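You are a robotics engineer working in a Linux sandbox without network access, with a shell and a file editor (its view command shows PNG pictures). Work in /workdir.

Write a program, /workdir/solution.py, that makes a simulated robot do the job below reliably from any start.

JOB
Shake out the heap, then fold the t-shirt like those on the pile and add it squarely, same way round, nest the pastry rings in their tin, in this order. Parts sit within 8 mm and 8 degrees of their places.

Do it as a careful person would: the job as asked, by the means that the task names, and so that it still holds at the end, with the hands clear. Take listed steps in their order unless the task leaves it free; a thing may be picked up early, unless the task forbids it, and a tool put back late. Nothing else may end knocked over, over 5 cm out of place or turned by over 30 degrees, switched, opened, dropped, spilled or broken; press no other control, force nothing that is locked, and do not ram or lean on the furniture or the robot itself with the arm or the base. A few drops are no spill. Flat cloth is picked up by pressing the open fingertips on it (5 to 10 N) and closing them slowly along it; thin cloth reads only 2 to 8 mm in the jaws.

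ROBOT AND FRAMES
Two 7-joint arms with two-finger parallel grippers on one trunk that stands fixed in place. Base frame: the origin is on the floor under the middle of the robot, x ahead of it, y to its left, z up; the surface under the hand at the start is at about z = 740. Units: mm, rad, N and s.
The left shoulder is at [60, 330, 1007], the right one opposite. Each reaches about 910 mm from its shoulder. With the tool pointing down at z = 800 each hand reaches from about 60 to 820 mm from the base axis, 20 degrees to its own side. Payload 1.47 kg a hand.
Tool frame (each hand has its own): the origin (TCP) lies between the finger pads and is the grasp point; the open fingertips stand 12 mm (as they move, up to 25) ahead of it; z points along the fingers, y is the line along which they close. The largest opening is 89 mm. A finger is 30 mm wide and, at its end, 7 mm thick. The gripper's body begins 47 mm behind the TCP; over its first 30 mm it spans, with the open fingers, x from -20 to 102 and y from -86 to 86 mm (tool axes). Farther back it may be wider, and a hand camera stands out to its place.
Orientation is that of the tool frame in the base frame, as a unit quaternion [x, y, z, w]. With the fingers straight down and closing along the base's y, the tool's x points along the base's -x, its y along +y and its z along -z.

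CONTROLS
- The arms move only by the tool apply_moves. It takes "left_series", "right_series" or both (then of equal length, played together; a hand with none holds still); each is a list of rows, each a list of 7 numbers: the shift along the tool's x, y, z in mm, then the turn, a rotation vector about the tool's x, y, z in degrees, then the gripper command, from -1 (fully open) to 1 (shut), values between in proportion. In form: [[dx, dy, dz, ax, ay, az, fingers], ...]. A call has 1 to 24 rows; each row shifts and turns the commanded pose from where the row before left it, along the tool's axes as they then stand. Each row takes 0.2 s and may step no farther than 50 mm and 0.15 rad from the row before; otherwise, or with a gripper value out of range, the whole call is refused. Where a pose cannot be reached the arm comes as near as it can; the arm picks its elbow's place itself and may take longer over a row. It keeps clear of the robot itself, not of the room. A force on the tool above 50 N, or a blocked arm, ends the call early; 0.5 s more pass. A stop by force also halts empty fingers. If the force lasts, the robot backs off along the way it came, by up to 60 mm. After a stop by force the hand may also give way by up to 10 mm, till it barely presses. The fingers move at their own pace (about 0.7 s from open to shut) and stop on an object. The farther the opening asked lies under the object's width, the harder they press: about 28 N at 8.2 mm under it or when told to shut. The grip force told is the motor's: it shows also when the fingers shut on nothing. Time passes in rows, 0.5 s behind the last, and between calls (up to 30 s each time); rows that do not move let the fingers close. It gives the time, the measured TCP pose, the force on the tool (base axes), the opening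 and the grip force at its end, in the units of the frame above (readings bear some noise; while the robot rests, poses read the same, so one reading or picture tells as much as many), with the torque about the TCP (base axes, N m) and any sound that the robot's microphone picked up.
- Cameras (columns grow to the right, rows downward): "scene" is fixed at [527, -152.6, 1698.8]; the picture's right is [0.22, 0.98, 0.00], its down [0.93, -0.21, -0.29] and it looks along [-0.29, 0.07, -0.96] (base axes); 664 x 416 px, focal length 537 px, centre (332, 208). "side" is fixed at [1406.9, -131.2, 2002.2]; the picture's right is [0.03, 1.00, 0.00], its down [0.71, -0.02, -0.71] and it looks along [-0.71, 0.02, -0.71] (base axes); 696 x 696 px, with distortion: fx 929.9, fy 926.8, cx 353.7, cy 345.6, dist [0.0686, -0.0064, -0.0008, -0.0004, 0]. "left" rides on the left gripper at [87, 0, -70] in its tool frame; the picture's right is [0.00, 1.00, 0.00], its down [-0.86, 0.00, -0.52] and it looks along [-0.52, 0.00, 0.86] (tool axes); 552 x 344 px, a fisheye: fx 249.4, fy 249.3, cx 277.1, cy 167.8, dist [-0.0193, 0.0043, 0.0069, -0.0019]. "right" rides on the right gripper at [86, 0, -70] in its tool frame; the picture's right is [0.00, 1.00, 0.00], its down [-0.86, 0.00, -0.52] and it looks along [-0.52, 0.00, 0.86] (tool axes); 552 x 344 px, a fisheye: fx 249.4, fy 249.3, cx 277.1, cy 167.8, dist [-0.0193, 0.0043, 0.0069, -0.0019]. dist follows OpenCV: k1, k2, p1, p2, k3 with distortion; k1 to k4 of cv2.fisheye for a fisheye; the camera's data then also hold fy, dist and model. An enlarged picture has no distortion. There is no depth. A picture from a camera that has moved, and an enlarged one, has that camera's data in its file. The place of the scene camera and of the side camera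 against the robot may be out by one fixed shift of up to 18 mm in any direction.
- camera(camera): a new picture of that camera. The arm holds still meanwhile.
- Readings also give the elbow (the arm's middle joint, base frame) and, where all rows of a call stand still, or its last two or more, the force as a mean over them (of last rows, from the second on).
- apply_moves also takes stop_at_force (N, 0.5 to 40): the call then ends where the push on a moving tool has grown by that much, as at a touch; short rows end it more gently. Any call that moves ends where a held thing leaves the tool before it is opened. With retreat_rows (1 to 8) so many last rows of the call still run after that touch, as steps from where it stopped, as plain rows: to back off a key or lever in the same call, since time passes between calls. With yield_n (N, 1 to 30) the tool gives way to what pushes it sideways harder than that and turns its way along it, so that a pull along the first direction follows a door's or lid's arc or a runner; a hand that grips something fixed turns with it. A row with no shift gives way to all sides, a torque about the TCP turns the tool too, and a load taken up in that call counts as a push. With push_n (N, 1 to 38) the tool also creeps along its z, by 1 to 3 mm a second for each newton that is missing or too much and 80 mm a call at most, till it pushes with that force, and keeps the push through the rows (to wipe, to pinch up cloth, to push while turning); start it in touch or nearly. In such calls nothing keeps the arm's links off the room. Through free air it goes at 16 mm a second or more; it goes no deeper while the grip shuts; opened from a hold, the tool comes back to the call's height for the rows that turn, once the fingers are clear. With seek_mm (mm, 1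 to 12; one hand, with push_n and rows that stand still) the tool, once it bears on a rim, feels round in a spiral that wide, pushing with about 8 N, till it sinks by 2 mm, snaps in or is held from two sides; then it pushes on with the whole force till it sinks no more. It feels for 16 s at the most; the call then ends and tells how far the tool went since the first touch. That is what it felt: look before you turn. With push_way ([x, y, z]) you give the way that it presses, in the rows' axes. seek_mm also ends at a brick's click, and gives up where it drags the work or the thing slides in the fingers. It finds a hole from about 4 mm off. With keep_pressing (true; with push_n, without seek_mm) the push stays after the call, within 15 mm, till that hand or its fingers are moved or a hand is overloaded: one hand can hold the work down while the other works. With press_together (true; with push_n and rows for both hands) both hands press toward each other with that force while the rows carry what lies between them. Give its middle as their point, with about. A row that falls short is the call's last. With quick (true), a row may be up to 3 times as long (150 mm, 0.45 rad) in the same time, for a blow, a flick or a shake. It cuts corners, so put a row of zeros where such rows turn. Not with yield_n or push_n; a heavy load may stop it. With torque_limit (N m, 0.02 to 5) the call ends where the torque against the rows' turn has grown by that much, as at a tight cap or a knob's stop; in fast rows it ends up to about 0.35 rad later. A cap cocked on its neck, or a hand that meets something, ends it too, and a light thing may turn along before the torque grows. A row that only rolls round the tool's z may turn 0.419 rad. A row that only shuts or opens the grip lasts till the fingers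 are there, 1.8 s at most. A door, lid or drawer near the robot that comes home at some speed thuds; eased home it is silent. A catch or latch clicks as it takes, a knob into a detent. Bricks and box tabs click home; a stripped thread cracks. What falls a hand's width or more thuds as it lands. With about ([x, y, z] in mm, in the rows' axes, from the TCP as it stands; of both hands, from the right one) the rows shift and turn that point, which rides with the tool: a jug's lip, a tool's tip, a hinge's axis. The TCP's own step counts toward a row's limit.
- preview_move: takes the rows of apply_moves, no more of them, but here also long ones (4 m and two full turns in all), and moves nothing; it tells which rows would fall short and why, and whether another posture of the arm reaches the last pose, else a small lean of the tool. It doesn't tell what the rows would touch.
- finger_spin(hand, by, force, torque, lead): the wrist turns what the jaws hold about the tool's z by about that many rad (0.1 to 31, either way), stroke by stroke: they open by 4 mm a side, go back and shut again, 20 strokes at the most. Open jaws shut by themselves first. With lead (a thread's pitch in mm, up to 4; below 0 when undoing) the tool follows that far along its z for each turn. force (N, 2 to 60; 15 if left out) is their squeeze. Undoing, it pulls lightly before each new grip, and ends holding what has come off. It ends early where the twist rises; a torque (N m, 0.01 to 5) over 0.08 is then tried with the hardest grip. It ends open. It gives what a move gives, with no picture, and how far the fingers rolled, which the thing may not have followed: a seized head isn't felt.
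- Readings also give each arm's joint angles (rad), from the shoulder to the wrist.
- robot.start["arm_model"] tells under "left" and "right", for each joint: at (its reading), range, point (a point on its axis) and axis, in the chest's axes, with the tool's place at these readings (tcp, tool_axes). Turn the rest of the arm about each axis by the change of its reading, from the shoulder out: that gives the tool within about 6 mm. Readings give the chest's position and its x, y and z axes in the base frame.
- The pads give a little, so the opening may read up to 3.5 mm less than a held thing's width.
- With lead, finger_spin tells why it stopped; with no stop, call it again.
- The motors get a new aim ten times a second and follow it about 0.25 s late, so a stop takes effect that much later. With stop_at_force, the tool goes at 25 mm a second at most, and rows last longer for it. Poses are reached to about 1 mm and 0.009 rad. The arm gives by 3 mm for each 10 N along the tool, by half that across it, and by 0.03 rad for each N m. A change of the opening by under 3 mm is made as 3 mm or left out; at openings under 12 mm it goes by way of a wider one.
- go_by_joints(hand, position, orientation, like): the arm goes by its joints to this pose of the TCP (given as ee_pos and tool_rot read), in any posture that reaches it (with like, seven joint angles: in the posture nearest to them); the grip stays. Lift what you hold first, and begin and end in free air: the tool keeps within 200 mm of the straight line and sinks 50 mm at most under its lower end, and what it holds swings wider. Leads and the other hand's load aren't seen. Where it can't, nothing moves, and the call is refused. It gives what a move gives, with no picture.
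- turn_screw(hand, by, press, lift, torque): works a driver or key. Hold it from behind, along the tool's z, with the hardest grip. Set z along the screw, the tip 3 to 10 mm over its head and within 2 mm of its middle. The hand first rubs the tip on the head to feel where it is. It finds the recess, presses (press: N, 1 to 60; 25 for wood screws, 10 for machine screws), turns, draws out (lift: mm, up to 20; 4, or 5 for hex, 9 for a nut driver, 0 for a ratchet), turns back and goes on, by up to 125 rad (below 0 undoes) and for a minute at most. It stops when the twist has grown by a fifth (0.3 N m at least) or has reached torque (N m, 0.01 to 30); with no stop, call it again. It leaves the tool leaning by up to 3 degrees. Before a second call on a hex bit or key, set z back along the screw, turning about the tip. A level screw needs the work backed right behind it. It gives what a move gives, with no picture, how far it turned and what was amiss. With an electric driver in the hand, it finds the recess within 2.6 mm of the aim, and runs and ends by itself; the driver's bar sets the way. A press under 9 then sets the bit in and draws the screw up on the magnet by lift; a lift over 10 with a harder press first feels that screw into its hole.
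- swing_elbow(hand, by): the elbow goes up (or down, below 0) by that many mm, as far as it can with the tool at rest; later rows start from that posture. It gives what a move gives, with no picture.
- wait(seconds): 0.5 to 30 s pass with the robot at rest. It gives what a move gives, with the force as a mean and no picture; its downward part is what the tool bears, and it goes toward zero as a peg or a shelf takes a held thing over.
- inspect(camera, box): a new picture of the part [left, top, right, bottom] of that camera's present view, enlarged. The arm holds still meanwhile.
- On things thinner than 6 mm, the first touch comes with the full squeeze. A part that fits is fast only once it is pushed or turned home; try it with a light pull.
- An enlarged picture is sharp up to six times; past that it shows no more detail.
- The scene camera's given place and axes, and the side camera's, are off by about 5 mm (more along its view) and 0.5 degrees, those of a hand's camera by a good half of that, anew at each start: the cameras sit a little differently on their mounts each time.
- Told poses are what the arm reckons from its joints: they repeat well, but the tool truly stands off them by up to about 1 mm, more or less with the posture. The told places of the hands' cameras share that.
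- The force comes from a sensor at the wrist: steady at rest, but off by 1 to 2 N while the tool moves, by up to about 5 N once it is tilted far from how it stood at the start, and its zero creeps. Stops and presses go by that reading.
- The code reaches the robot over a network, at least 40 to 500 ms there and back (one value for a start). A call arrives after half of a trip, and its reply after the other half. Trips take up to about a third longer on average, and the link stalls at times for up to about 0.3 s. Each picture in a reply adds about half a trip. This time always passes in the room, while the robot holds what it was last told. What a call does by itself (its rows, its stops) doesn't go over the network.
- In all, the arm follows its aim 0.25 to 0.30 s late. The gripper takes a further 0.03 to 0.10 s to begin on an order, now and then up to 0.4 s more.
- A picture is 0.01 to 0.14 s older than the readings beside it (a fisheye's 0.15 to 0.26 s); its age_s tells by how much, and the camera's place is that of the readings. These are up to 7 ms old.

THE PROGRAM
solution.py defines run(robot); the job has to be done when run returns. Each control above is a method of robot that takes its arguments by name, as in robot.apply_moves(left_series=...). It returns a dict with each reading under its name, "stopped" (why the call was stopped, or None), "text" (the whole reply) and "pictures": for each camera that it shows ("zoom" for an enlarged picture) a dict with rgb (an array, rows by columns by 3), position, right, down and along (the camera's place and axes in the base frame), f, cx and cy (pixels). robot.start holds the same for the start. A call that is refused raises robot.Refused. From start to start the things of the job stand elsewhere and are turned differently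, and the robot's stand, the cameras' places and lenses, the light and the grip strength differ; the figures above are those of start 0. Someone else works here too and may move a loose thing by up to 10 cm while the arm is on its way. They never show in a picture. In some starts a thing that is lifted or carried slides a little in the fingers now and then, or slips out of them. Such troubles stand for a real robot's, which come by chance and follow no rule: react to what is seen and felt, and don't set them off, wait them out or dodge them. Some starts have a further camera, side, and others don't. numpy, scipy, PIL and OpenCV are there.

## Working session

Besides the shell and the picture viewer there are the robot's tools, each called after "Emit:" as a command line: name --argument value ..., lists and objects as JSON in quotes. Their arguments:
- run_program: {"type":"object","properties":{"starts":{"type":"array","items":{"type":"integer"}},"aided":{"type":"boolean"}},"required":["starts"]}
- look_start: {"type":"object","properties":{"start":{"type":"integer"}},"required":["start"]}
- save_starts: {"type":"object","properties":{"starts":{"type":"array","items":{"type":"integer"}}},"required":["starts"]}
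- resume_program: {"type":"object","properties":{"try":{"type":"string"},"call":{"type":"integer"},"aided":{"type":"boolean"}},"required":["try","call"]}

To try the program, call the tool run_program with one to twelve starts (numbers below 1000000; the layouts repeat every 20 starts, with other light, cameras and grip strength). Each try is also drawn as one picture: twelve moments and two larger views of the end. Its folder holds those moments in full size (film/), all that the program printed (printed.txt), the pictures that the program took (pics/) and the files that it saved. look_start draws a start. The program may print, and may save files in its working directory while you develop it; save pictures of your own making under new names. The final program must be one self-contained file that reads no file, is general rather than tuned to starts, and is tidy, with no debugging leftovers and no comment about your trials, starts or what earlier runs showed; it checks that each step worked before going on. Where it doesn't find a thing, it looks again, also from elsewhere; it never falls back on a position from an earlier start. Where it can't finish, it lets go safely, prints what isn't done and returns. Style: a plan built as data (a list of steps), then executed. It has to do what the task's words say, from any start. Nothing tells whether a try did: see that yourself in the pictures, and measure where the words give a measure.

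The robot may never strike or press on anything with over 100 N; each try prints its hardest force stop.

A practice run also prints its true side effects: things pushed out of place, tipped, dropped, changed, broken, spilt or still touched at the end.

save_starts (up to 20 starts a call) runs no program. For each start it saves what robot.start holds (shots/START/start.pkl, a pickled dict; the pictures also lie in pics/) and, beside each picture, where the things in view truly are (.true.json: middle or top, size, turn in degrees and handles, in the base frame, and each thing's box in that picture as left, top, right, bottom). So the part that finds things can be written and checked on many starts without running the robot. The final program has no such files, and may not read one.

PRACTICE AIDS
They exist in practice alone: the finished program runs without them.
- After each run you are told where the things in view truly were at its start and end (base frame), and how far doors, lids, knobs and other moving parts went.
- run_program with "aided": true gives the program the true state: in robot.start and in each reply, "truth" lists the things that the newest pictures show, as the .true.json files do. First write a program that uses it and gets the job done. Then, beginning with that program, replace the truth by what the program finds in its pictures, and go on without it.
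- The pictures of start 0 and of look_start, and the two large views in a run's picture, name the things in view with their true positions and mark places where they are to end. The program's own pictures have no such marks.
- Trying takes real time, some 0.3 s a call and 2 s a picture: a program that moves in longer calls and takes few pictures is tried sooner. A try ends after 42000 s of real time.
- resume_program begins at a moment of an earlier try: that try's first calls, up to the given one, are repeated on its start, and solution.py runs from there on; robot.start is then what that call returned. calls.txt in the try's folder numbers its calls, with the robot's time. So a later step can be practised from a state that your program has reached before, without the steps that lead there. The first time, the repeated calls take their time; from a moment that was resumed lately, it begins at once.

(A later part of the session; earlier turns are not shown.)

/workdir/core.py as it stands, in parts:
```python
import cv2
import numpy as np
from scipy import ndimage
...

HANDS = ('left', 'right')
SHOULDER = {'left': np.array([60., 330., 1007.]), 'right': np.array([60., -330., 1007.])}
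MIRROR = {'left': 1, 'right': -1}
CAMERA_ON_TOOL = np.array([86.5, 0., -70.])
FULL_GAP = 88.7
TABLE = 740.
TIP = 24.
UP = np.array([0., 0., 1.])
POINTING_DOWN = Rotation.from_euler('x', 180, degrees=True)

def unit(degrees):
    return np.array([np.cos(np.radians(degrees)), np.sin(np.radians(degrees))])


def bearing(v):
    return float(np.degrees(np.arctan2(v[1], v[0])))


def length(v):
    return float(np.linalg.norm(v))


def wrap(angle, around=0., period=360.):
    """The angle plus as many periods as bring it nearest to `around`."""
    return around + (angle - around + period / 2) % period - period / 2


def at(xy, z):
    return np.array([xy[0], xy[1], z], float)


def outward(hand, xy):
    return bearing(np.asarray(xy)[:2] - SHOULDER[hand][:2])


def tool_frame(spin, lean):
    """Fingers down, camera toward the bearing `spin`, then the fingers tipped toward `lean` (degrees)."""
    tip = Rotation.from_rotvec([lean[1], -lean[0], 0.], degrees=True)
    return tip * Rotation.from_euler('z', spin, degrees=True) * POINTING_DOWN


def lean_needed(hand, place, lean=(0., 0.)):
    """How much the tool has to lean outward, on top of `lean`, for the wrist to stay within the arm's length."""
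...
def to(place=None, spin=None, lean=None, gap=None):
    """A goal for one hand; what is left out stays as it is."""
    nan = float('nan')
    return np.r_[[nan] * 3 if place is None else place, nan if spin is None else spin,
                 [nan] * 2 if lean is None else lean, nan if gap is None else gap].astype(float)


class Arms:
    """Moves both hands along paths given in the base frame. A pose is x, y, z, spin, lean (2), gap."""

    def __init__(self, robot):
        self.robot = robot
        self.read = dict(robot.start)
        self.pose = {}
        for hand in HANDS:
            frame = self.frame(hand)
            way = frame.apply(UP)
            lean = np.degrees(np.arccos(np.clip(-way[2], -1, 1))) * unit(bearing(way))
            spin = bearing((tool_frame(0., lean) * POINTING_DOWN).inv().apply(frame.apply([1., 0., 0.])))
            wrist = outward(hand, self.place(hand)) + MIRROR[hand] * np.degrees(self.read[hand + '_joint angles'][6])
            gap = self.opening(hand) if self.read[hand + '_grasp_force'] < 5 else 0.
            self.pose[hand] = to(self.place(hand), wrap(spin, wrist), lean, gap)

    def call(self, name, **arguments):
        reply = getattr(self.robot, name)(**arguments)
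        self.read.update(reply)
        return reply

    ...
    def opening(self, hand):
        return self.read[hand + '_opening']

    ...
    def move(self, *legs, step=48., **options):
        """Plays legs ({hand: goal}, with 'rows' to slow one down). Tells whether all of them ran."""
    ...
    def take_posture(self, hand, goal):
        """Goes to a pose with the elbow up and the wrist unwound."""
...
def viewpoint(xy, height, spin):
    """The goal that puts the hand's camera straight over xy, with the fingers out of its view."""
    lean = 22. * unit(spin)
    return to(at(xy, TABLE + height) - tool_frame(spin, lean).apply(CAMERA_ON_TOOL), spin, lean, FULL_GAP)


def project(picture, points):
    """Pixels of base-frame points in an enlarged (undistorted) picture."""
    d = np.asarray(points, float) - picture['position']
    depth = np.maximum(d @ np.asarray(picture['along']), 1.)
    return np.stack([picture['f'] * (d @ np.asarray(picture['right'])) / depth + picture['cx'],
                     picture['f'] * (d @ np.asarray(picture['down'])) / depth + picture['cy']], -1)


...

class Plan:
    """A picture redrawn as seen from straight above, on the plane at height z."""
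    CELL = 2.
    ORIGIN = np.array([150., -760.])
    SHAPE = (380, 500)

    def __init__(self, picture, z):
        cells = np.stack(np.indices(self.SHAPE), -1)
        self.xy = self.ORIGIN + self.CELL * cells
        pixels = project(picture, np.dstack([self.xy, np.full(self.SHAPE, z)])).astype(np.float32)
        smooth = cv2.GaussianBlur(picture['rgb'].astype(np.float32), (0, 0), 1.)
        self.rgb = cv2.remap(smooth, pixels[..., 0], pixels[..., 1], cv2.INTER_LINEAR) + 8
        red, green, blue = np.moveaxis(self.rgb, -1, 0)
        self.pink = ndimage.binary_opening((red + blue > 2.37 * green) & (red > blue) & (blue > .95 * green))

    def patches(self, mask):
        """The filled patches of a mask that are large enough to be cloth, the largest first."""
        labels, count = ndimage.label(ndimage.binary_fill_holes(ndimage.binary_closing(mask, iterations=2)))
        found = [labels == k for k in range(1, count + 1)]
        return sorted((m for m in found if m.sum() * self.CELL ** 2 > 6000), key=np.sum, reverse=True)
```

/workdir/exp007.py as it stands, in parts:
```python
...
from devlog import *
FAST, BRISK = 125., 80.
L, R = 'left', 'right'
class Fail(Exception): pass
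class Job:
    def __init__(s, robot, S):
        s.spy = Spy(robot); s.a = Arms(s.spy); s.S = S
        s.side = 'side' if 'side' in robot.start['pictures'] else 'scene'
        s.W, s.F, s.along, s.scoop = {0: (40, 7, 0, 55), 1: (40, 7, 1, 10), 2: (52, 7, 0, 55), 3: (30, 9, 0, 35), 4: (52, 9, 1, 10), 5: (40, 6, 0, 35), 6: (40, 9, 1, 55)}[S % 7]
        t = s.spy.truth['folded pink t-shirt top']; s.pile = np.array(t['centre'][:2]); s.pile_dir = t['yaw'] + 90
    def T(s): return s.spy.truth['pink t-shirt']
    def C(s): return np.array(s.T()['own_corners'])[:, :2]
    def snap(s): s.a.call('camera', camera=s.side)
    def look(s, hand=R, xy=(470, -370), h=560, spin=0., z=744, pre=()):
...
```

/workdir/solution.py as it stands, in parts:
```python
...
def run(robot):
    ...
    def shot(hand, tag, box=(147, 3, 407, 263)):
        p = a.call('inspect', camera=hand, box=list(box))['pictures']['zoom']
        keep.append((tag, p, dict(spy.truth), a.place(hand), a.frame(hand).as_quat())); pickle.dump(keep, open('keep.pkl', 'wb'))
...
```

```bash
cd /workdir; mkdir -p src; python3 - <<'E'
s=open('core.py').read()
head=s[:s.index('class Plan:')]
head=head.replace("import cv2\n","from collections import namedtuple\n\nimport cv2\n")
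head=head.replace("HANDS = ('left', 'right')\n","LEFT, RIGHT = HANDS = ('left', 'right')\nOTHER = {LEFT: RIGHT, RIGHT: LEFT}\n")
head=head.replace("SHOULDER = {'left': np.array([60., 330., 1007.]), 'right': np.array([60., -330., 1007.])}\nMIRROR = {'left': 1, 'right': -1}","SIDE = {LEFT: 1, RIGHT: -1}\nSHOULDER = {hand: np.array([60., 330. * SIDE[hand], 1007.]) for hand in HANDS}")
head=head.replace("MIRROR","SIDE")
open('src/a_motion.py','w').write(head)
E
cat > src/b_vision.py <<'E'
class TopView:
    """A picture redrawn as seen from straight above, on the plane at height z."""
    CELL = 2.
    ORIGIN = np.array([130., -760.])
    SHAPE = (390, 520)

    def __init__(self, picture, z):
        self.z, self.eye = z, np.asarray(picture['position'], float)
        self.xy = self.ORIGIN + self.CELL * np.stack(np.indices(self.SHAPE), -1)
        pixels = project(picture, np.dstack([self.xy, np.full(self.SHAPE, z)])).astype(np.float32)
        smooth = cv2.GaussianBlur(picture['rgb'].astype(np.float32), (0, 0), 1.)
        self.rgb = cv2.remap(smooth, pixels[..., 0], pixels[..., 1], cv2.INTER_LINEAR) + 8
        red, green, blue = np.moveaxis(self.rgb, -1, 0)
        self.pink = ndimage.binary_opening((red + blue > 2.37 * green) & (red > blue) & (blue > .95 * green))

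    def hidden_by(self, corners, top):
        """The cells covered by a block that stands on the table."""
        seen = [self.eye[:2] + (corners - self.eye[:2]) * (self.eye[2] - self.z) / (self.eye[2] - z) for z in (TABLE, top)]
        cells = np.round((np.vstack(seen) - self.ORIGIN) / self.CELL).astype(np.int32)[:, ::-1]
        return cv2.fillConvexPoly(np.zeros(self.SHAPE, np.uint8), cv2.convexHull(cells), 1) > 0

    def patches(self, hidden=False):
        """The patches of cloth, the largest first."""
        pink = self.pink & ~np.asarray(hidden)
        labels, count = ndimage.label(ndimage.binary_fill_holes(ndimage.binary_closing(pink, iterations=2)))
        found = [labels == k for k in range(1, count + 1)]
        return [Patch(self.xy[mask], self.xy[ndimage.binary_erosion(mask, iterations=3) & ~pink])
                for mask in sorted(found, key=np.sum, reverse=True) if mask.sum() * self.CELL ** 2 > 6000]


class Frame(namedtuple('Frame', 'origin heading')):
    """Axes on the table: `ahead` toward the collar, `left` across."""

    @property
    def ahead(self):
        return unit(self.heading)

    @property
    def left(self):
        return unit(self.heading + 90)

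    def local(self, points):
        return (points - self.origin) @ np.array([self.ahead, self.left]).T

    def world(self, ahead, left):
        return self.origin + ahead * self.ahead + left * self.left

    def corners(self, size):
        return np.array([self.world(a * size[0] / 2, b * size[1] / 2) for a in (1, -1) for b in (1, -1)])


class Patch(namedtuple('Patch', 'points printed')):
    """The cells of a piece of cloth, and those among them that show its print."""

    @property
    def area(self):
        return len(self.points) * TopView.CELL ** 2

    @property
    def face_up(self):
        return len(self.printed) * TopView.CELL ** 2 > 1200

    def box(self):
        """The tightest rectangle: its frame, headed away from the print, and its length and width."""
        middle, size, angle = cv2.minAreaRect(self.points.astype(np.float32))
        if size[0] < size[1]:
            size, angle = size[::-1], angle + 90
        collar = np.array(middle) - self.printed.mean(0) if self.face_up else unit(0)
        return Frame(np.array(middle), wrap(wrap(angle, bearing(collar), 180))), np.array(size) + TopView.CELL

    def inward(self, tip):
        """The way from a point of the outline into the cloth."""
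        way = self.points[np.linalg.norm(self.points - tip, axis=1) < 50].mean(0) - tip
        return way / length(way)

    def end(self, toward):
        """The straightest end that faces about the bearing `toward`: its left and right corner, and its bearing."""
        def support(angle):
            reach = self.points @ unit(angle)
            return (reach > reach.max() - 14).sum()
        facing = max(np.arange(toward - 40, toward + 41, 1.), key=support)
        out, left = unit(facing), unit(facing + 90)
        band = self.points[self.points @ out > (self.points @ out).max() - 25]
        return band[np.argmax(band @ (out + left))], band[np.argmax(band @ (out - left))], facing

    def flank(self, frame, side, stations):
        """How far the cloth reaches out to one side of a frame, at each station along it."""
        local = frame.local(self.points)
        return np.array([np.max(side * local[abs(local[:, 0] - s) < 3, 1], initial=-500.) for s in stations])

    def hem(self, toward):
        """The end that faces `toward`, if it is as wide, as straight and as square as the hem."""
        left, right, facing = self.end(toward)
        width = length(left - right)
        frame = Frame((left + right) / 2, bearing(left - right) - 90)
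        sides = [self.flank(frame, side, np.arange(-70, -25, 10)) for side in (1, -1)]
        edge = self.flank(Frame(frame.origin, frame.heading - 90), 1, np.linspace(-.4, .4, 17) * width)
        square = abs(np.median(sides, axis=1) - width / 2).max() < 22 and np.percentile(abs(edge), 80) < 20
        return (left, right, frame.heading) if square and abs(width - HEM_WIDTH) < 32 else None


def straight_line(stations, values):
    """Slope and offset of the line through most of the values."""
    first, second = np.triu_indices(len(stations), 3)
    slope = np.median((values[second] - values[first]) / (stations[second] - stations[first]))
    return slope, np.median(values - slope * stations)


E
cat > src/c_shirt.py <<'E'
class Redo(Exception):
    """A step did not work; the plan goes on from the step that is named."""

    def __init__(self, step, why):
        super().__init__(why)
        self.step = step


class Job:
    """The robot and what it has seen so far."""

    def __init__(self, robot):
        self.arms = Arms(robot)
        self.pile = self.pile_size = self.cloth = self.shirt = self.hem_corners = self.dropped_at = None
        self.span = 0.

    def go(self, *legs, **options):
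        """Moves, and says so if the hands did not get there."""
        if not self.arms.move(*legs, **options):
            raise Stopped(self.arms.read['stopped'] or 'a pose is out of reach')

    def picture_from(self, hand, goal, first=()):
        if abs(self.arms.read[hand + '_joint angles'][2]) > .9:
            if first:
                self.arms.move(*first, step=FAST)
            self.arms.take_posture(hand, goal)
            first = ()
        self.arms.move(*first, {hand: goal}, step=FAST)
        return self.arms.call('inspect', camera=hand, box=[147, 3, 407, 263])['pictures']['zoom']

    def look_at_cloth(self, hand=RIGHT, first=(), over=(460, -350), z=TABLE + 4):
        for shift, height in (((0, 0), 560), ((-90, 60), 600), ((40, -60), 600)):
            spin = 0. if hand == RIGHT else -55.
            view = TopView(self.picture_from(hand, viewpoint(np.add(over, shift), height, spin), first), z)
            found = view.patches(view.hidden_by(self.pile.corners(self.pile_size + 22), PILE_TOP))
            if found:
                self.cloth = found[0]
                return self.cloth
            first = ()
        raise Redo(None, 'the t-shirt is not to be seen')

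    def look_at_pile(self, over, height, first=()):
        """Finds the pile: the patch that shows its print and fills its rectangle."""
        for shift in ((0, 0), (60, -60), (-60, 60)):
            xy = np.add(over, shift)
            view = TopView(self.picture_from(LEFT, viewpoint(xy, height, outward(LEFT, xy)), first), PILE_TOP)
            for patch in view.patches():
                frame, size = patch.box()
                if patch.face_up and patch.area > .84 * size.prod() and abs(size - FOLDED).max() < 32:
                    self.pile, self.pile_size = frame, size
                    return
            first = ()
        raise Redo(None, 'the pile is not to be seen')

    def clear_of_pile(self, margin):
        """The y that leaves this margin to the right of the pile."""
        return self.pile.corners(self.pile_size)[:, 1].min() - margin

    def holds(self, hand):
        return .7 < self.arms.opening(hand) < 26 and self.arms.pose[hand][6] == 0

    def tip(self, hand):
        return self.arms.place(hand) + TIP * self.arms.frame(hand).apply(UP)

    def pinch(self, grips, gap, hover=8., slow=False):
        """Presses the open fingertips on the cloth and closes them along it."""
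        arms, over, down = self.arms, {}, {}
        for hand, (xy, spin, _, lean) in grips.items():
            needed = lean_needed(hand, at(xy, TABLE + TIP))
            if needed:
                lean = np.clip(1.1 * needed / (unit(spin) @ unit(outward(hand, xy))), -40, 40)
            height = max(hover, 22. * (xy[1] < AREA_Y[0] + 25)) + 15 * abs(np.sin(np.radians(lean)))
            over[hand] = fingertips(at(xy, TABLE + height + 45), spin, lean * unit(spin), gap)
            down[hand] = fingertips(at(xy, TABLE + height), spin, lean * unit(spin))
        self.go(over, {**down, 'step': 35}, step=FAST)
        start = {hand: arms.pose[hand][:3].copy() for hand in grips}
        wait = 6 + int(max(start[hand][2] - TABLE - TIP - 8 for hand in grips) / 3.2)
        legs = [{**{hand: to() for hand in grips}, 'rows': int(np.clip(wait, 6, 10))}]
        rub = .3 if slow or SLOW_PINCH else 1.4
        for n, narrower in enumerate([*np.arange(gap - 5, 11, -5.), 0, 0, 0]):
            legs.append({hand: to(start[hand] + at(unit(grip.spin), 0) * rub * (1 - n % 2), gap=narrower)
                         for hand, grip in grips.items()})
        arms.move(*legs, push_n=8)

    def pick_up(self, grips, gap, hover=8.):
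        """Pinches until each hand has cloth; a hand that missed tries again farther in."""
        for attempt in range(3):
            self.pinch(grips, gap + 6 * attempt, hover, slow=attempt > 0)
            grips = {hand: grip._replace(xy=grip.xy + 6 * grip.inward) for hand, grip in grips.items() if not self.holds(hand)}
            if not grips:
                return
            self.go({hand: to(self.arms.place(hand) + 30 * UP, gap=gap) for hand in grips})
        raise Stopped('the fingers closed on nothing')

    def corner_grip(self, hand, tip):
        inward, out = self.cloth.inward(tip), outward(hand, tip)
        spin = out if lean_needed(hand, at(tip, TABLE + TIP)) else wrap(bearing(inward), out, 180)
        return Grip(tip + 23 * inward, spin, inward)

    def free_points(self, hand):
        """The cloth that this hand can pinch without touching anything else."""
        points = self.cloth.points
        free = ((points[:, 0] > AREA_X[0]) & (points[:, 0] < AREA_X[1]) & (points[:, 1] > AREA_Y[0] - 15)
                & (points[:, 1] < AREA_Y[1]) & (np.linalg.norm(points - SHOULDER[hand][:2], axis=1) < 825))
        if not free.any():
            raise Stopped('the cloth lies out of reach')
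        return points[free]

    def farthest(self, hand, origin):
        points = self.free_points(hand)
        return points[np.argmax(np.linalg.norm(points - origin, axis=1))]

    def letting_go(self, hands, gap=32):
        """The legs that open these hands and draw them back."""
        pose = self.arms.pose
        return [{**{hand: to(pose[hand][:3] + UP * 1.5, gap=gap) for hand in hands}, 'rows': 3},
                {**{hand: to(pose[hand][:3] - 70 * self.arms.frame(hand).apply(UP)) for hand in hands}, 'step': 35}]

    def hang_and_lay(self, span, spins, start, end, heights):
        """Lifts the shirt in both hands, shakes it, and lays it from `start` toward `end`."""
        def both(xy, z, width=span):
            return {hand: at(xy + SIDE[hand] * width / 2 * across, z) for hand in HANDS}
        across = unit(bearing(np.subtract(start, end)) + 90)
        top = both(np.array([520., start[1]]), max(heights[0] + 50, 1220))
        now = {hand: self.arms.place(hand) for hand in HANDS}
        lifted = max(900., *(p[2] for p in now.values()))
        middle, was = at(sum(now.values()) / 2, 0), now[LEFT] - now[RIGHT]
        half_turned = at(unit((bearing(across) + wrap(bearing(was), 90)) / 2), 0) * min(span, length(was)) / 2
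        self.go({hand: to(at(now[hand], lifted)) for hand in HANDS},
                {hand: to((middle + at(sum(top.values()) / 2, 0)) / 2 + SIDE[hand] * half_turned + 1060 * UP) for hand in HANDS},
                {hand: to(top[hand], spin, (0, 0)) for hand, spin in zip(HANDS, spins)}, *shaking(top, (45, 0, 0)),
                {**{hand: to(p) for hand, p in both(np.array(start), heights[0]).items()}, 'step': 60}, step=BRISK)
        self.go({hand: to(p) for hand, p in both(np.array(end), heights[1], span - 6).items()})


class Stopped(Exception):
    """A move or a grip did not come off."""


Grip = namedtuple('Grip', 'xy spin inward lean', defaults=[0.])


def shaking(places, way):
    return [{**{hand: to(place + k * np.array(way, float)) for hand, place in places.items()}, 'step': 140}
            for k in (1, -1, 1, -1, 0)]


def survey(job):
    job.arms.take_posture(RIGHT, viewpoint((460, -350), 560, 0.))
    job.arms.take_posture(LEFT, viewpoint((560, 0), 520, outward(LEFT, (560, 0))))
    job.look_at_pile((560, 0), 520)


def shake_heap(job):
    middle = job.look_at_cloth(first=[{LEFT: PARKED[LEFT]}], z=TABLE + 50).points.mean(0)
    for height in (93, 60, 35):
        job.go({RIGHT: to(at(middle, TABLE + 160), 0, (0, 0), FULL_GAP)}, {RIGHT: to(at(middle, TABLE + height)), 'step': 35},
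               {RIGHT: to(gap=0)}, {RIGHT: to(), 'rows': 3}, step=FAST)
        if job.holds(RIGHT):
            break
    top, job.dropped_at = np.array([400, -250, 1150.]), np.array([440., -470.])
    job.go({RIGHT: to(at(middle, 980))}, {RIGHT: to(top)}, *shaking({RIGHT: top}, (0, 0, 50)),
           {RIGHT: to([340, -200, 1080]), 'step': 45}, {RIGHT: to(at(job.dropped_at, 775)), 'step': 48}, step=BRISK)


def take_a_corner(job):
    """The part that trails farthest behind a dragged shirt is one of its corners."""
    if any(job.holds(hand) for hand in HANDS) and job.dropped_at is None:
        return
    cloth = job.look_at_cloth(first=job.letting_go(HANDS, 50) + [{LEFT: PARKED[LEFT]}])
    tip = job.farthest(RIGHT, cloth.points.mean(0) if job.dropped_at is None else job.dropped_at)
    job.dropped_at = None
    hand = LEFT if length(tip - SHOULDER[LEFT][:2]) < 825 else RIGHT
    job.go({OTHER[hand]: PARKED[OTHER[hand]]}, step=FAST)
    job.pick_up({hand: job.corner_grip(hand, tip)}, 38, 12)


def take_the_far_corner(job):
    holder = LEFT if job.holds(LEFT) else RIGHT
    free = OTHER[holder]
    top, start, end = {LEFT: ([480, -290, 1320.], [545, -355, 1265], [250, -150, 930]),
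                       RIGHT: ([480, -300, 1320.], [520, -230, 1265], [240, -490, 900])}[holder]
    job.go(*job.letting_go([free]), {free: PARKED[free]}, step=FAST) if job.arms.pose[free][6] == 0 else None
    place = job.arms.place(holder)
    job.go({holder: to(at(place, max(place[2], 900)))}, {holder: to(top, PARKED[holder][3], (0, 0))},
           *shaking({holder: np.array(top)}, (0, 0, 45)), {holder: to(start), 'step': 40}, {holder: to(end), 'step': 48}, step=BRISK)
    job.look_at_cloth(free, over=(490, -390) if free == RIGHT else (440, -240))
    job.pick_up({free: job.corner_grip(free, job.farthest(free, end[:2]))}, 38, 12)
    job.span = min(SLEEVE_SPAN, length(job.tip(LEFT) - job.tip(RIGHT)) + 45)


def spread_till_the_hem_shows(job):
    """Lays the shirt out from both hands, and takes a wider hold, till it lies from its sleeves with the hem ahead."""
    for _ in range(4):
        middle = -150 - job.span / 2
        job.hang_and_lay(job.span, (-55, 0), (640, middle - 8), (252, middle), (1110, 778))
        if not all(job.holds(hand) for hand in HANDS):
            raise Stopped('the cloth slipped out')
        tips = {hand: job.tip(hand)[:2] for hand in HANDS}
        cloth = job.look_at_cloth(first=job.letting_go([RIGHT]))
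        job.hem_corners = cloth.hem(0)
        if job.hem_corners:
            job.go(*job.letting_go([LEFT]), {LEFT: to([330, -90, 900])}, step=FAST)
            return
        left, right, _ = cloth.end(0)
        grips = {RIGHT: job.corner_grip(RIGHT, min(job.free_points(RIGHT), key=lambda p: length(p - right)))}
        if length(left - tips[RIGHT]) > length(right - tips[LEFT]) + 50:
            job.go(*job.letting_go([LEFT]), {LEFT: to([330, -90, 900])}, step=FAST)
            grips = {LEFT: job.corner_grip(LEFT, min(job.free_points(LEFT), key=lambda p: length(p - left))),
                     RIGHT: job.corner_grip(RIGHT, job.farthest(RIGHT, left))}
        job.pick_up(grips, 38)
        job.span = min(SLEEVE_SPAN, length(job.tip(LEFT) - job.tip(RIGHT)) + 60)
    raise Stopped('the hem did not show')


def lay_flat(job):
    """Takes the hem by its corners and lays the shirt out, collar ahead."""
    left, right, facing = job.hem_corners
    out, across, grips = unit(facing), (left - right) / length(left - right), {}
    for hand, corner in zip(HANDS, (left, right)):
        spin = wrap(facing + 90, -90 + wrap(bearing(across) - 90), 180)
        grips[hand] = Grip(corner - 15 * out - 19 * SIDE[hand] * across, spin, -out)
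    job.pick_up(grips, 34)
    span = length(job.tip(LEFT) - job.tip(RIGHT)) + 10
    job.hang_and_lay(span, (-90, -90), (725, min(-315, job.clear_of_pile(165))), (262, -305), (1180, 770))
    cloth = job.look_at_cloth(first=job.letting_go(HANDS) + [{LEFT: PARKED[LEFT], RIGHT: to([450, -420, 1000])}])
    right, left, facing = cloth.end(180)
    job.hem_corners = left, right, facing
    hem = (left + right) / 2
    local = Frame(hem, facing + 180).local(cloth.points)
    top = local[abs(local[:, 1]) < 90, 0].max()
    neck = local[(local[:, 0] > top - 22) & (abs(local[:, 1]) < 130), 1]
    collar = Frame(hem, facing + 180).world(top, (neck.min() + neck.max()) / 2)
    job.shirt, job.shirt_length = Frame(collar, bearing(collar - hem)), length(collar - hem)
    flanks = np.array([cloth.flank(job.shirt, side, np.arange(-350, -215, 15)) for side in (1, -1)])
    if not (SHIRT_LENGTH - 60 < job.shirt_length < SHIRT_LENGTH + 25 and abs(np.median(flanks, axis=1) - HEM_WIDTH / 2).max() < 25):
        raise Redo(lay_flat if cloth.hem(180) else take_a_corner, 'the t-shirt does not lie flat')


def turn_face_up(job):
    """Lays a shirt that shows its back over by one side, so that the hands get its hem the other way round."""
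    if job.cloth.face_up:
        return
    shirt = job.shirt
    job.pick_up({LEFT: Grip(shirt.world(22 - job.shirt_length, 135), shirt.heading, -shirt.left),
                 RIGHT: Grip(shirt.world(-75, 115), shirt.heading, -shirt.left)}, 34)
    span = length(job.tip(LEFT) - job.tip(RIGHT))
    job.hang_and_lay(span, (-80, -80), (640, -250 - span / 2), (275, -172 - span / 2), (1130, 772))
    cloth = job.look_at_cloth(first=job.letting_go(HANDS) + [{LEFT: PARKED[LEFT], RIGHT: to([450, -420, 1000])}])
    hem = cloth.hem(80)
    if not hem:
        raise Redo(take_a_corner, 'the hem does not show')
    job.hem_corners = hem[1], hem[0], hem[2]
    raise Redo(lay_flat, 'the t-shirt lay face down')


def fold_under(job, side, shifts):
    """Lifts the shirt along a fold line till its side hangs, and lays it back over that side."""
    shirt, inward = job.shirt, -side * job.shirt.left
    ends = {LEFT: shirt.world(24 - job.shirt_length, side * HEM_HALF), RIGHT: shirt.world(-48, side * HALF_WIDTH)}
    job.go({LEFT: to(at(ends[LEFT] + [0, 110], 850), shirt.heading, (0, 0)), RIGHT: to(at(ends[RIGHT], 900), shirt.heading, (0, 0))}, step=FAST)
    job.pick_up({hand: Grip(xy, shirt.heading, SIDE[hand] * shirt.ahead) for hand, xy in ends.items()}, FOLD_GAP)
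    span = length(ends[LEFT] - ends[RIGHT])

    def ridge(near, far):
        tips = {hand: at(ends[hand] + across * inward, TABLE + up) for hand, (across, up) in zip(HANDS, (near, far))}
        tips[LEFT] = tips[RIGHT] + (tips[LEFT] - tips[RIGHT]) * span / length(tips[LEFT] - tips[RIGHT])
        return {hand: fingertips(tip, shirt.heading, (0, 0)) for hand, tip in tips.items()}
    radii = np.array(RADII[side])
    job.go(*[ridge(*np.outer(radii, [1 - np.cos(t), np.sin(t)]) + [8, 4]) for t in np.radians([20, 45, 70, 90])], step=40)
    job.go(*[ridge(*radii[:, None] * share) for share in np.array(RETURN)],
           ridge((TUCK - shifts[0], 8), (TUCK - shifts[1], 8)), step=30)
    if not all(job.holds(hand) for hand in HANDS):
        raise Stopped('the cloth slipped out')
    return job.look_at_cloth(first=job.letting_go(HANDS, 28) + [{LEFT: to([300, -60, 880])}, {LEFT: PARKED[LEFT], RIGHT: to([520, -380, 1000])}],
                             over=shirt.world(-200, 0), z=TABLE + 8)


def stations(job):
    return np.arange(50 - job.shirt_length, -60, 10.)


def take_ends(job, frame):
    """Moves the shirt's frame up to its collar end, and measures its length."""
    local = frame.local(job.cloth.points)
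    along = local[abs(local[:, 1]) < 75, 0]
    job.shirt, job.shirt_length = Frame(frame.world(along.max(), 0), frame.heading), np.ptp(along)


def fold_left(job):
    shirt = job.shirt
    shifts = (np.clip(-160 - shirt.world(-job.shirt_length, HALF_WIDTH)[1], 0, 70),
              np.clip(min(-165, job.clear_of_pile(35)) - shirt.world(-48, HALF_WIDTH)[1], 0, 70))
    cloth = fold_under(job, 1, shifts)
    edge = cloth.flank(shirt, 1, stations(job))
    slope, offset = straight_line(stations(job), edge + np.interp(stations(job), [-job.shirt_length, 0], [HALF_WIDTH - HEM_HALF, 0]))
    take_ends(job, Frame(shirt.world(0, offset - HALF_WIDTH - 2), shirt.heading + np.degrees(np.arctan(slope))))


def fold_right(job):
    shirt = job.shirt
    cloth = fold_under(job, -1, (0, 0))
    left, right = (cloth.flank(shirt, side, stations(job)) for side in (1, -1))
    slope, offset = straight_line(stations(job), (left - right) / 2)
    take_ends(job, Frame(shirt.world(0, offset), shirt.heading + np.degrees(np.arctan(slope))))


def fold_onto_pile(job):
    """Lifts the strip by its middle, so that it hangs in half, and lays it on the pile, chest up."""
    job.look_at_pile(job.pile.origin, 420)
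    shirt, pile = job.shirt, job.pile
    halves = [job.cloth.flank(shirt, side, np.arange(-CHEST - 20, 21 - CHEST, 10)).mean() for side in (1, -1)]
    middle, half = shirt.world(-CHEST, (halves[0] - halves[1]) / 2), np.mean(halves) - 21

    def holding(xy, z, heading, lean=0., half=half + 2):
        goals = {}
        for hand in HANDS:
            out = SIDE[hand] * unit(heading + 90)
            goals[hand] = fingertips(at(xy + half * out, z), heading + 90 * SIDE[hand], lean * unit(heading) - 10 * out)
        return goals
    job.go(holding(middle, 880, shirt.heading, half=half + 50), step=FAST)
    job.pick_up({hand: Grip(middle + SIDE[hand] * half * shirt.left, shirt.heading + 90 * SIDE[hand], -SIDE[hand] * shirt.left, -10.)
                 for hand in HANDS}, MIDDLE_GAP, 12)
    hang = CHEST - MIDDLE_GAP / 2
    job.go(holding(middle + .3 * LIFT_AHEAD * shirt.ahead, 860, shirt.heading), holding(middle + LIFT_AHEAD * shirt.ahead, PILE_TOP + hang + 30, shirt.heading), step=LIFT_PACE)
    job.go(holding(pile.world(122, 0), PILE_TOP + hang + 25, pile.heading, 25), {**holding(pile.world(122, 0), PILE_TOP + hang + 8, pile.heading, 25), 'rows': 3}, step=30)
    job.go(holding(pile.world(90, 0), PILE_TOP + hang - 12, pile.heading, 28), holding(pile.world(0, 0), PILE_TOP + .62 * hang, pile.heading, 35), step=25)
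    job.go(holding(pile.world(TUCK + 4 - FOLDED[0] / 2, 0), PILE_TOP + 19, pile.heading, END_LEAN), step=25)
    job.go(*job.letting_go(HANDS, 30), {LEFT: to([420, 200, 1000], 0, (0, 0)), RIGHT: to([420, -250, 1000], -30, (0, 0))}, step=FAST)
    job.arms.move({RIGHT: PARKED[RIGHT]}, step=FAST)
    job.picture_from(LEFT, viewpoint(pile.origin, 420, outward(LEFT, pile.origin)))


E
cat > src/z_plan.py <<'E'
def execute(job, plan):
    """Runs the steps in turn, going back where one of them did not work. Returns what is left undone."""
    actions, index, setbacks = [step.action for step in plan], 0, 0
    while index < len(plan):
        step = plan[index]
        try:
            step.action(job)
            index += 1
        except (Redo, Stopped) as trouble:
            print(f'{step.name}: {trouble}')
            setbacks += 1
            back = trouble.step if isinstance(trouble, Redo) else step.fallback
            if back is None or setbacks > MOST_SETBACKS:
                break
            index = actions.index(back)
    return [step.name for step in plan[index:]]


Step = namedtuple('Step', 'name action fallback')


def build_plan():
    return [Step('find the pile', survey, None),
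            Step('shake the heap', shake_heap, take_a_corner),
            Step('take a corner', take_a_corner, take_a_corner),
            Step('take the far corner', take_the_far_corner, take_a_corner),
            Step('spread the t-shirt', spread_till_the_hem_shows, take_a_corner),
            Step('lay it flat', lay_flat, take_a_corner),
            Step('turn it face up', turn_face_up, take_a_corner),
            Step('fold its left side', fold_left, None),
            Step('fold its right side', fold_right, None),
            Step('fold it onto the pile', fold_onto_pile, None)]


def run(robot):
    undone = execute(Job(robot), build_plan())
    print('Not done: ' + ', '.join(undone) if undone else 'Done.')
E
python3 - <<'E'
s=open('/workdir/src/a_motion.py').read()
s=s.replace('''class Arms:''','''def fingertips(place, spin, lean, gap=None):
    """The goal that puts the tips of the nearly closed fingers at `place`."""
    return to(place - TIP * tool_frame(spin, lean).apply(UP), spin, lean, gap)


PARKED = {LEFT: to([330, 20, 1050], -55, (0, 0)), RIGHT: to([330, -520, 1100], 0, (0, 0))}


class Arms:''')
s=s.replace('''POINTING_DOWN =''','''FAST, BRISK = 125., 80.
AREA_X, AREA_Y = (222., 720.), (-580., -115.)
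PILE_TOP = 782.
FOLDED = np.array([229., 189.])
HEM_WIDTH, SHIRT_LENGTH, SLEEVE_SPAN = 318., 430., 435.
HALF_WIDTH, HEM_HALF, CHEST, TUCK = 92., 88., 232., 12.
FOLD_GAP, MIDDLE_GAP, LIFT_AHEAD, LIFT_PACE, END_LEAN = 36., 46., 90., 30., 40.
RADII = {1: (95., 155.), -1: (88., 140.)}
RETURN = [[(.75, .5), (.8, .85)], [(.45, .22), (.42, .4)]]
SLOW_PINCH = False
MOST_SETBACKS = 4
POINTING_DOWN =''')
open('/workdir/src/a_motion.py','w').write(s)
E
cat > build.sh <<'E'
#!/bin/bash
# joins src/*.py into sol.py (the self-contained program)
cd /workdir; cat src/[a-z]_*.py > sol.py; python3 -c "import sol"
E
chmod +x build.sh; ./build.sh; wc -l sol.py
```

```text
685 sol.py
```

```bash
cd /workdir; ls; cat build.sh; wc -l src/*.py
```

```text
__pycache__
build.sh
core.py
dev.py
devlog.py
exp004.py
exp007.py
exp008.py
exp009.py
fake.py
kin.py
lib.py
mont.py
pics
runs
shots
sol.py
solution.py
src
start0
viz
#!/bin/bash
# joins src/*.py into sol.py (the self-contained program)
cd /workdir; cat src/[a-z]_*.py > sol.py; python3 -c "import sol"
  207 src/a_motion.py
  108 src/b_vision.py
  333 src/c_shirt.py
   37 src/z_plan.py
  685 total
```

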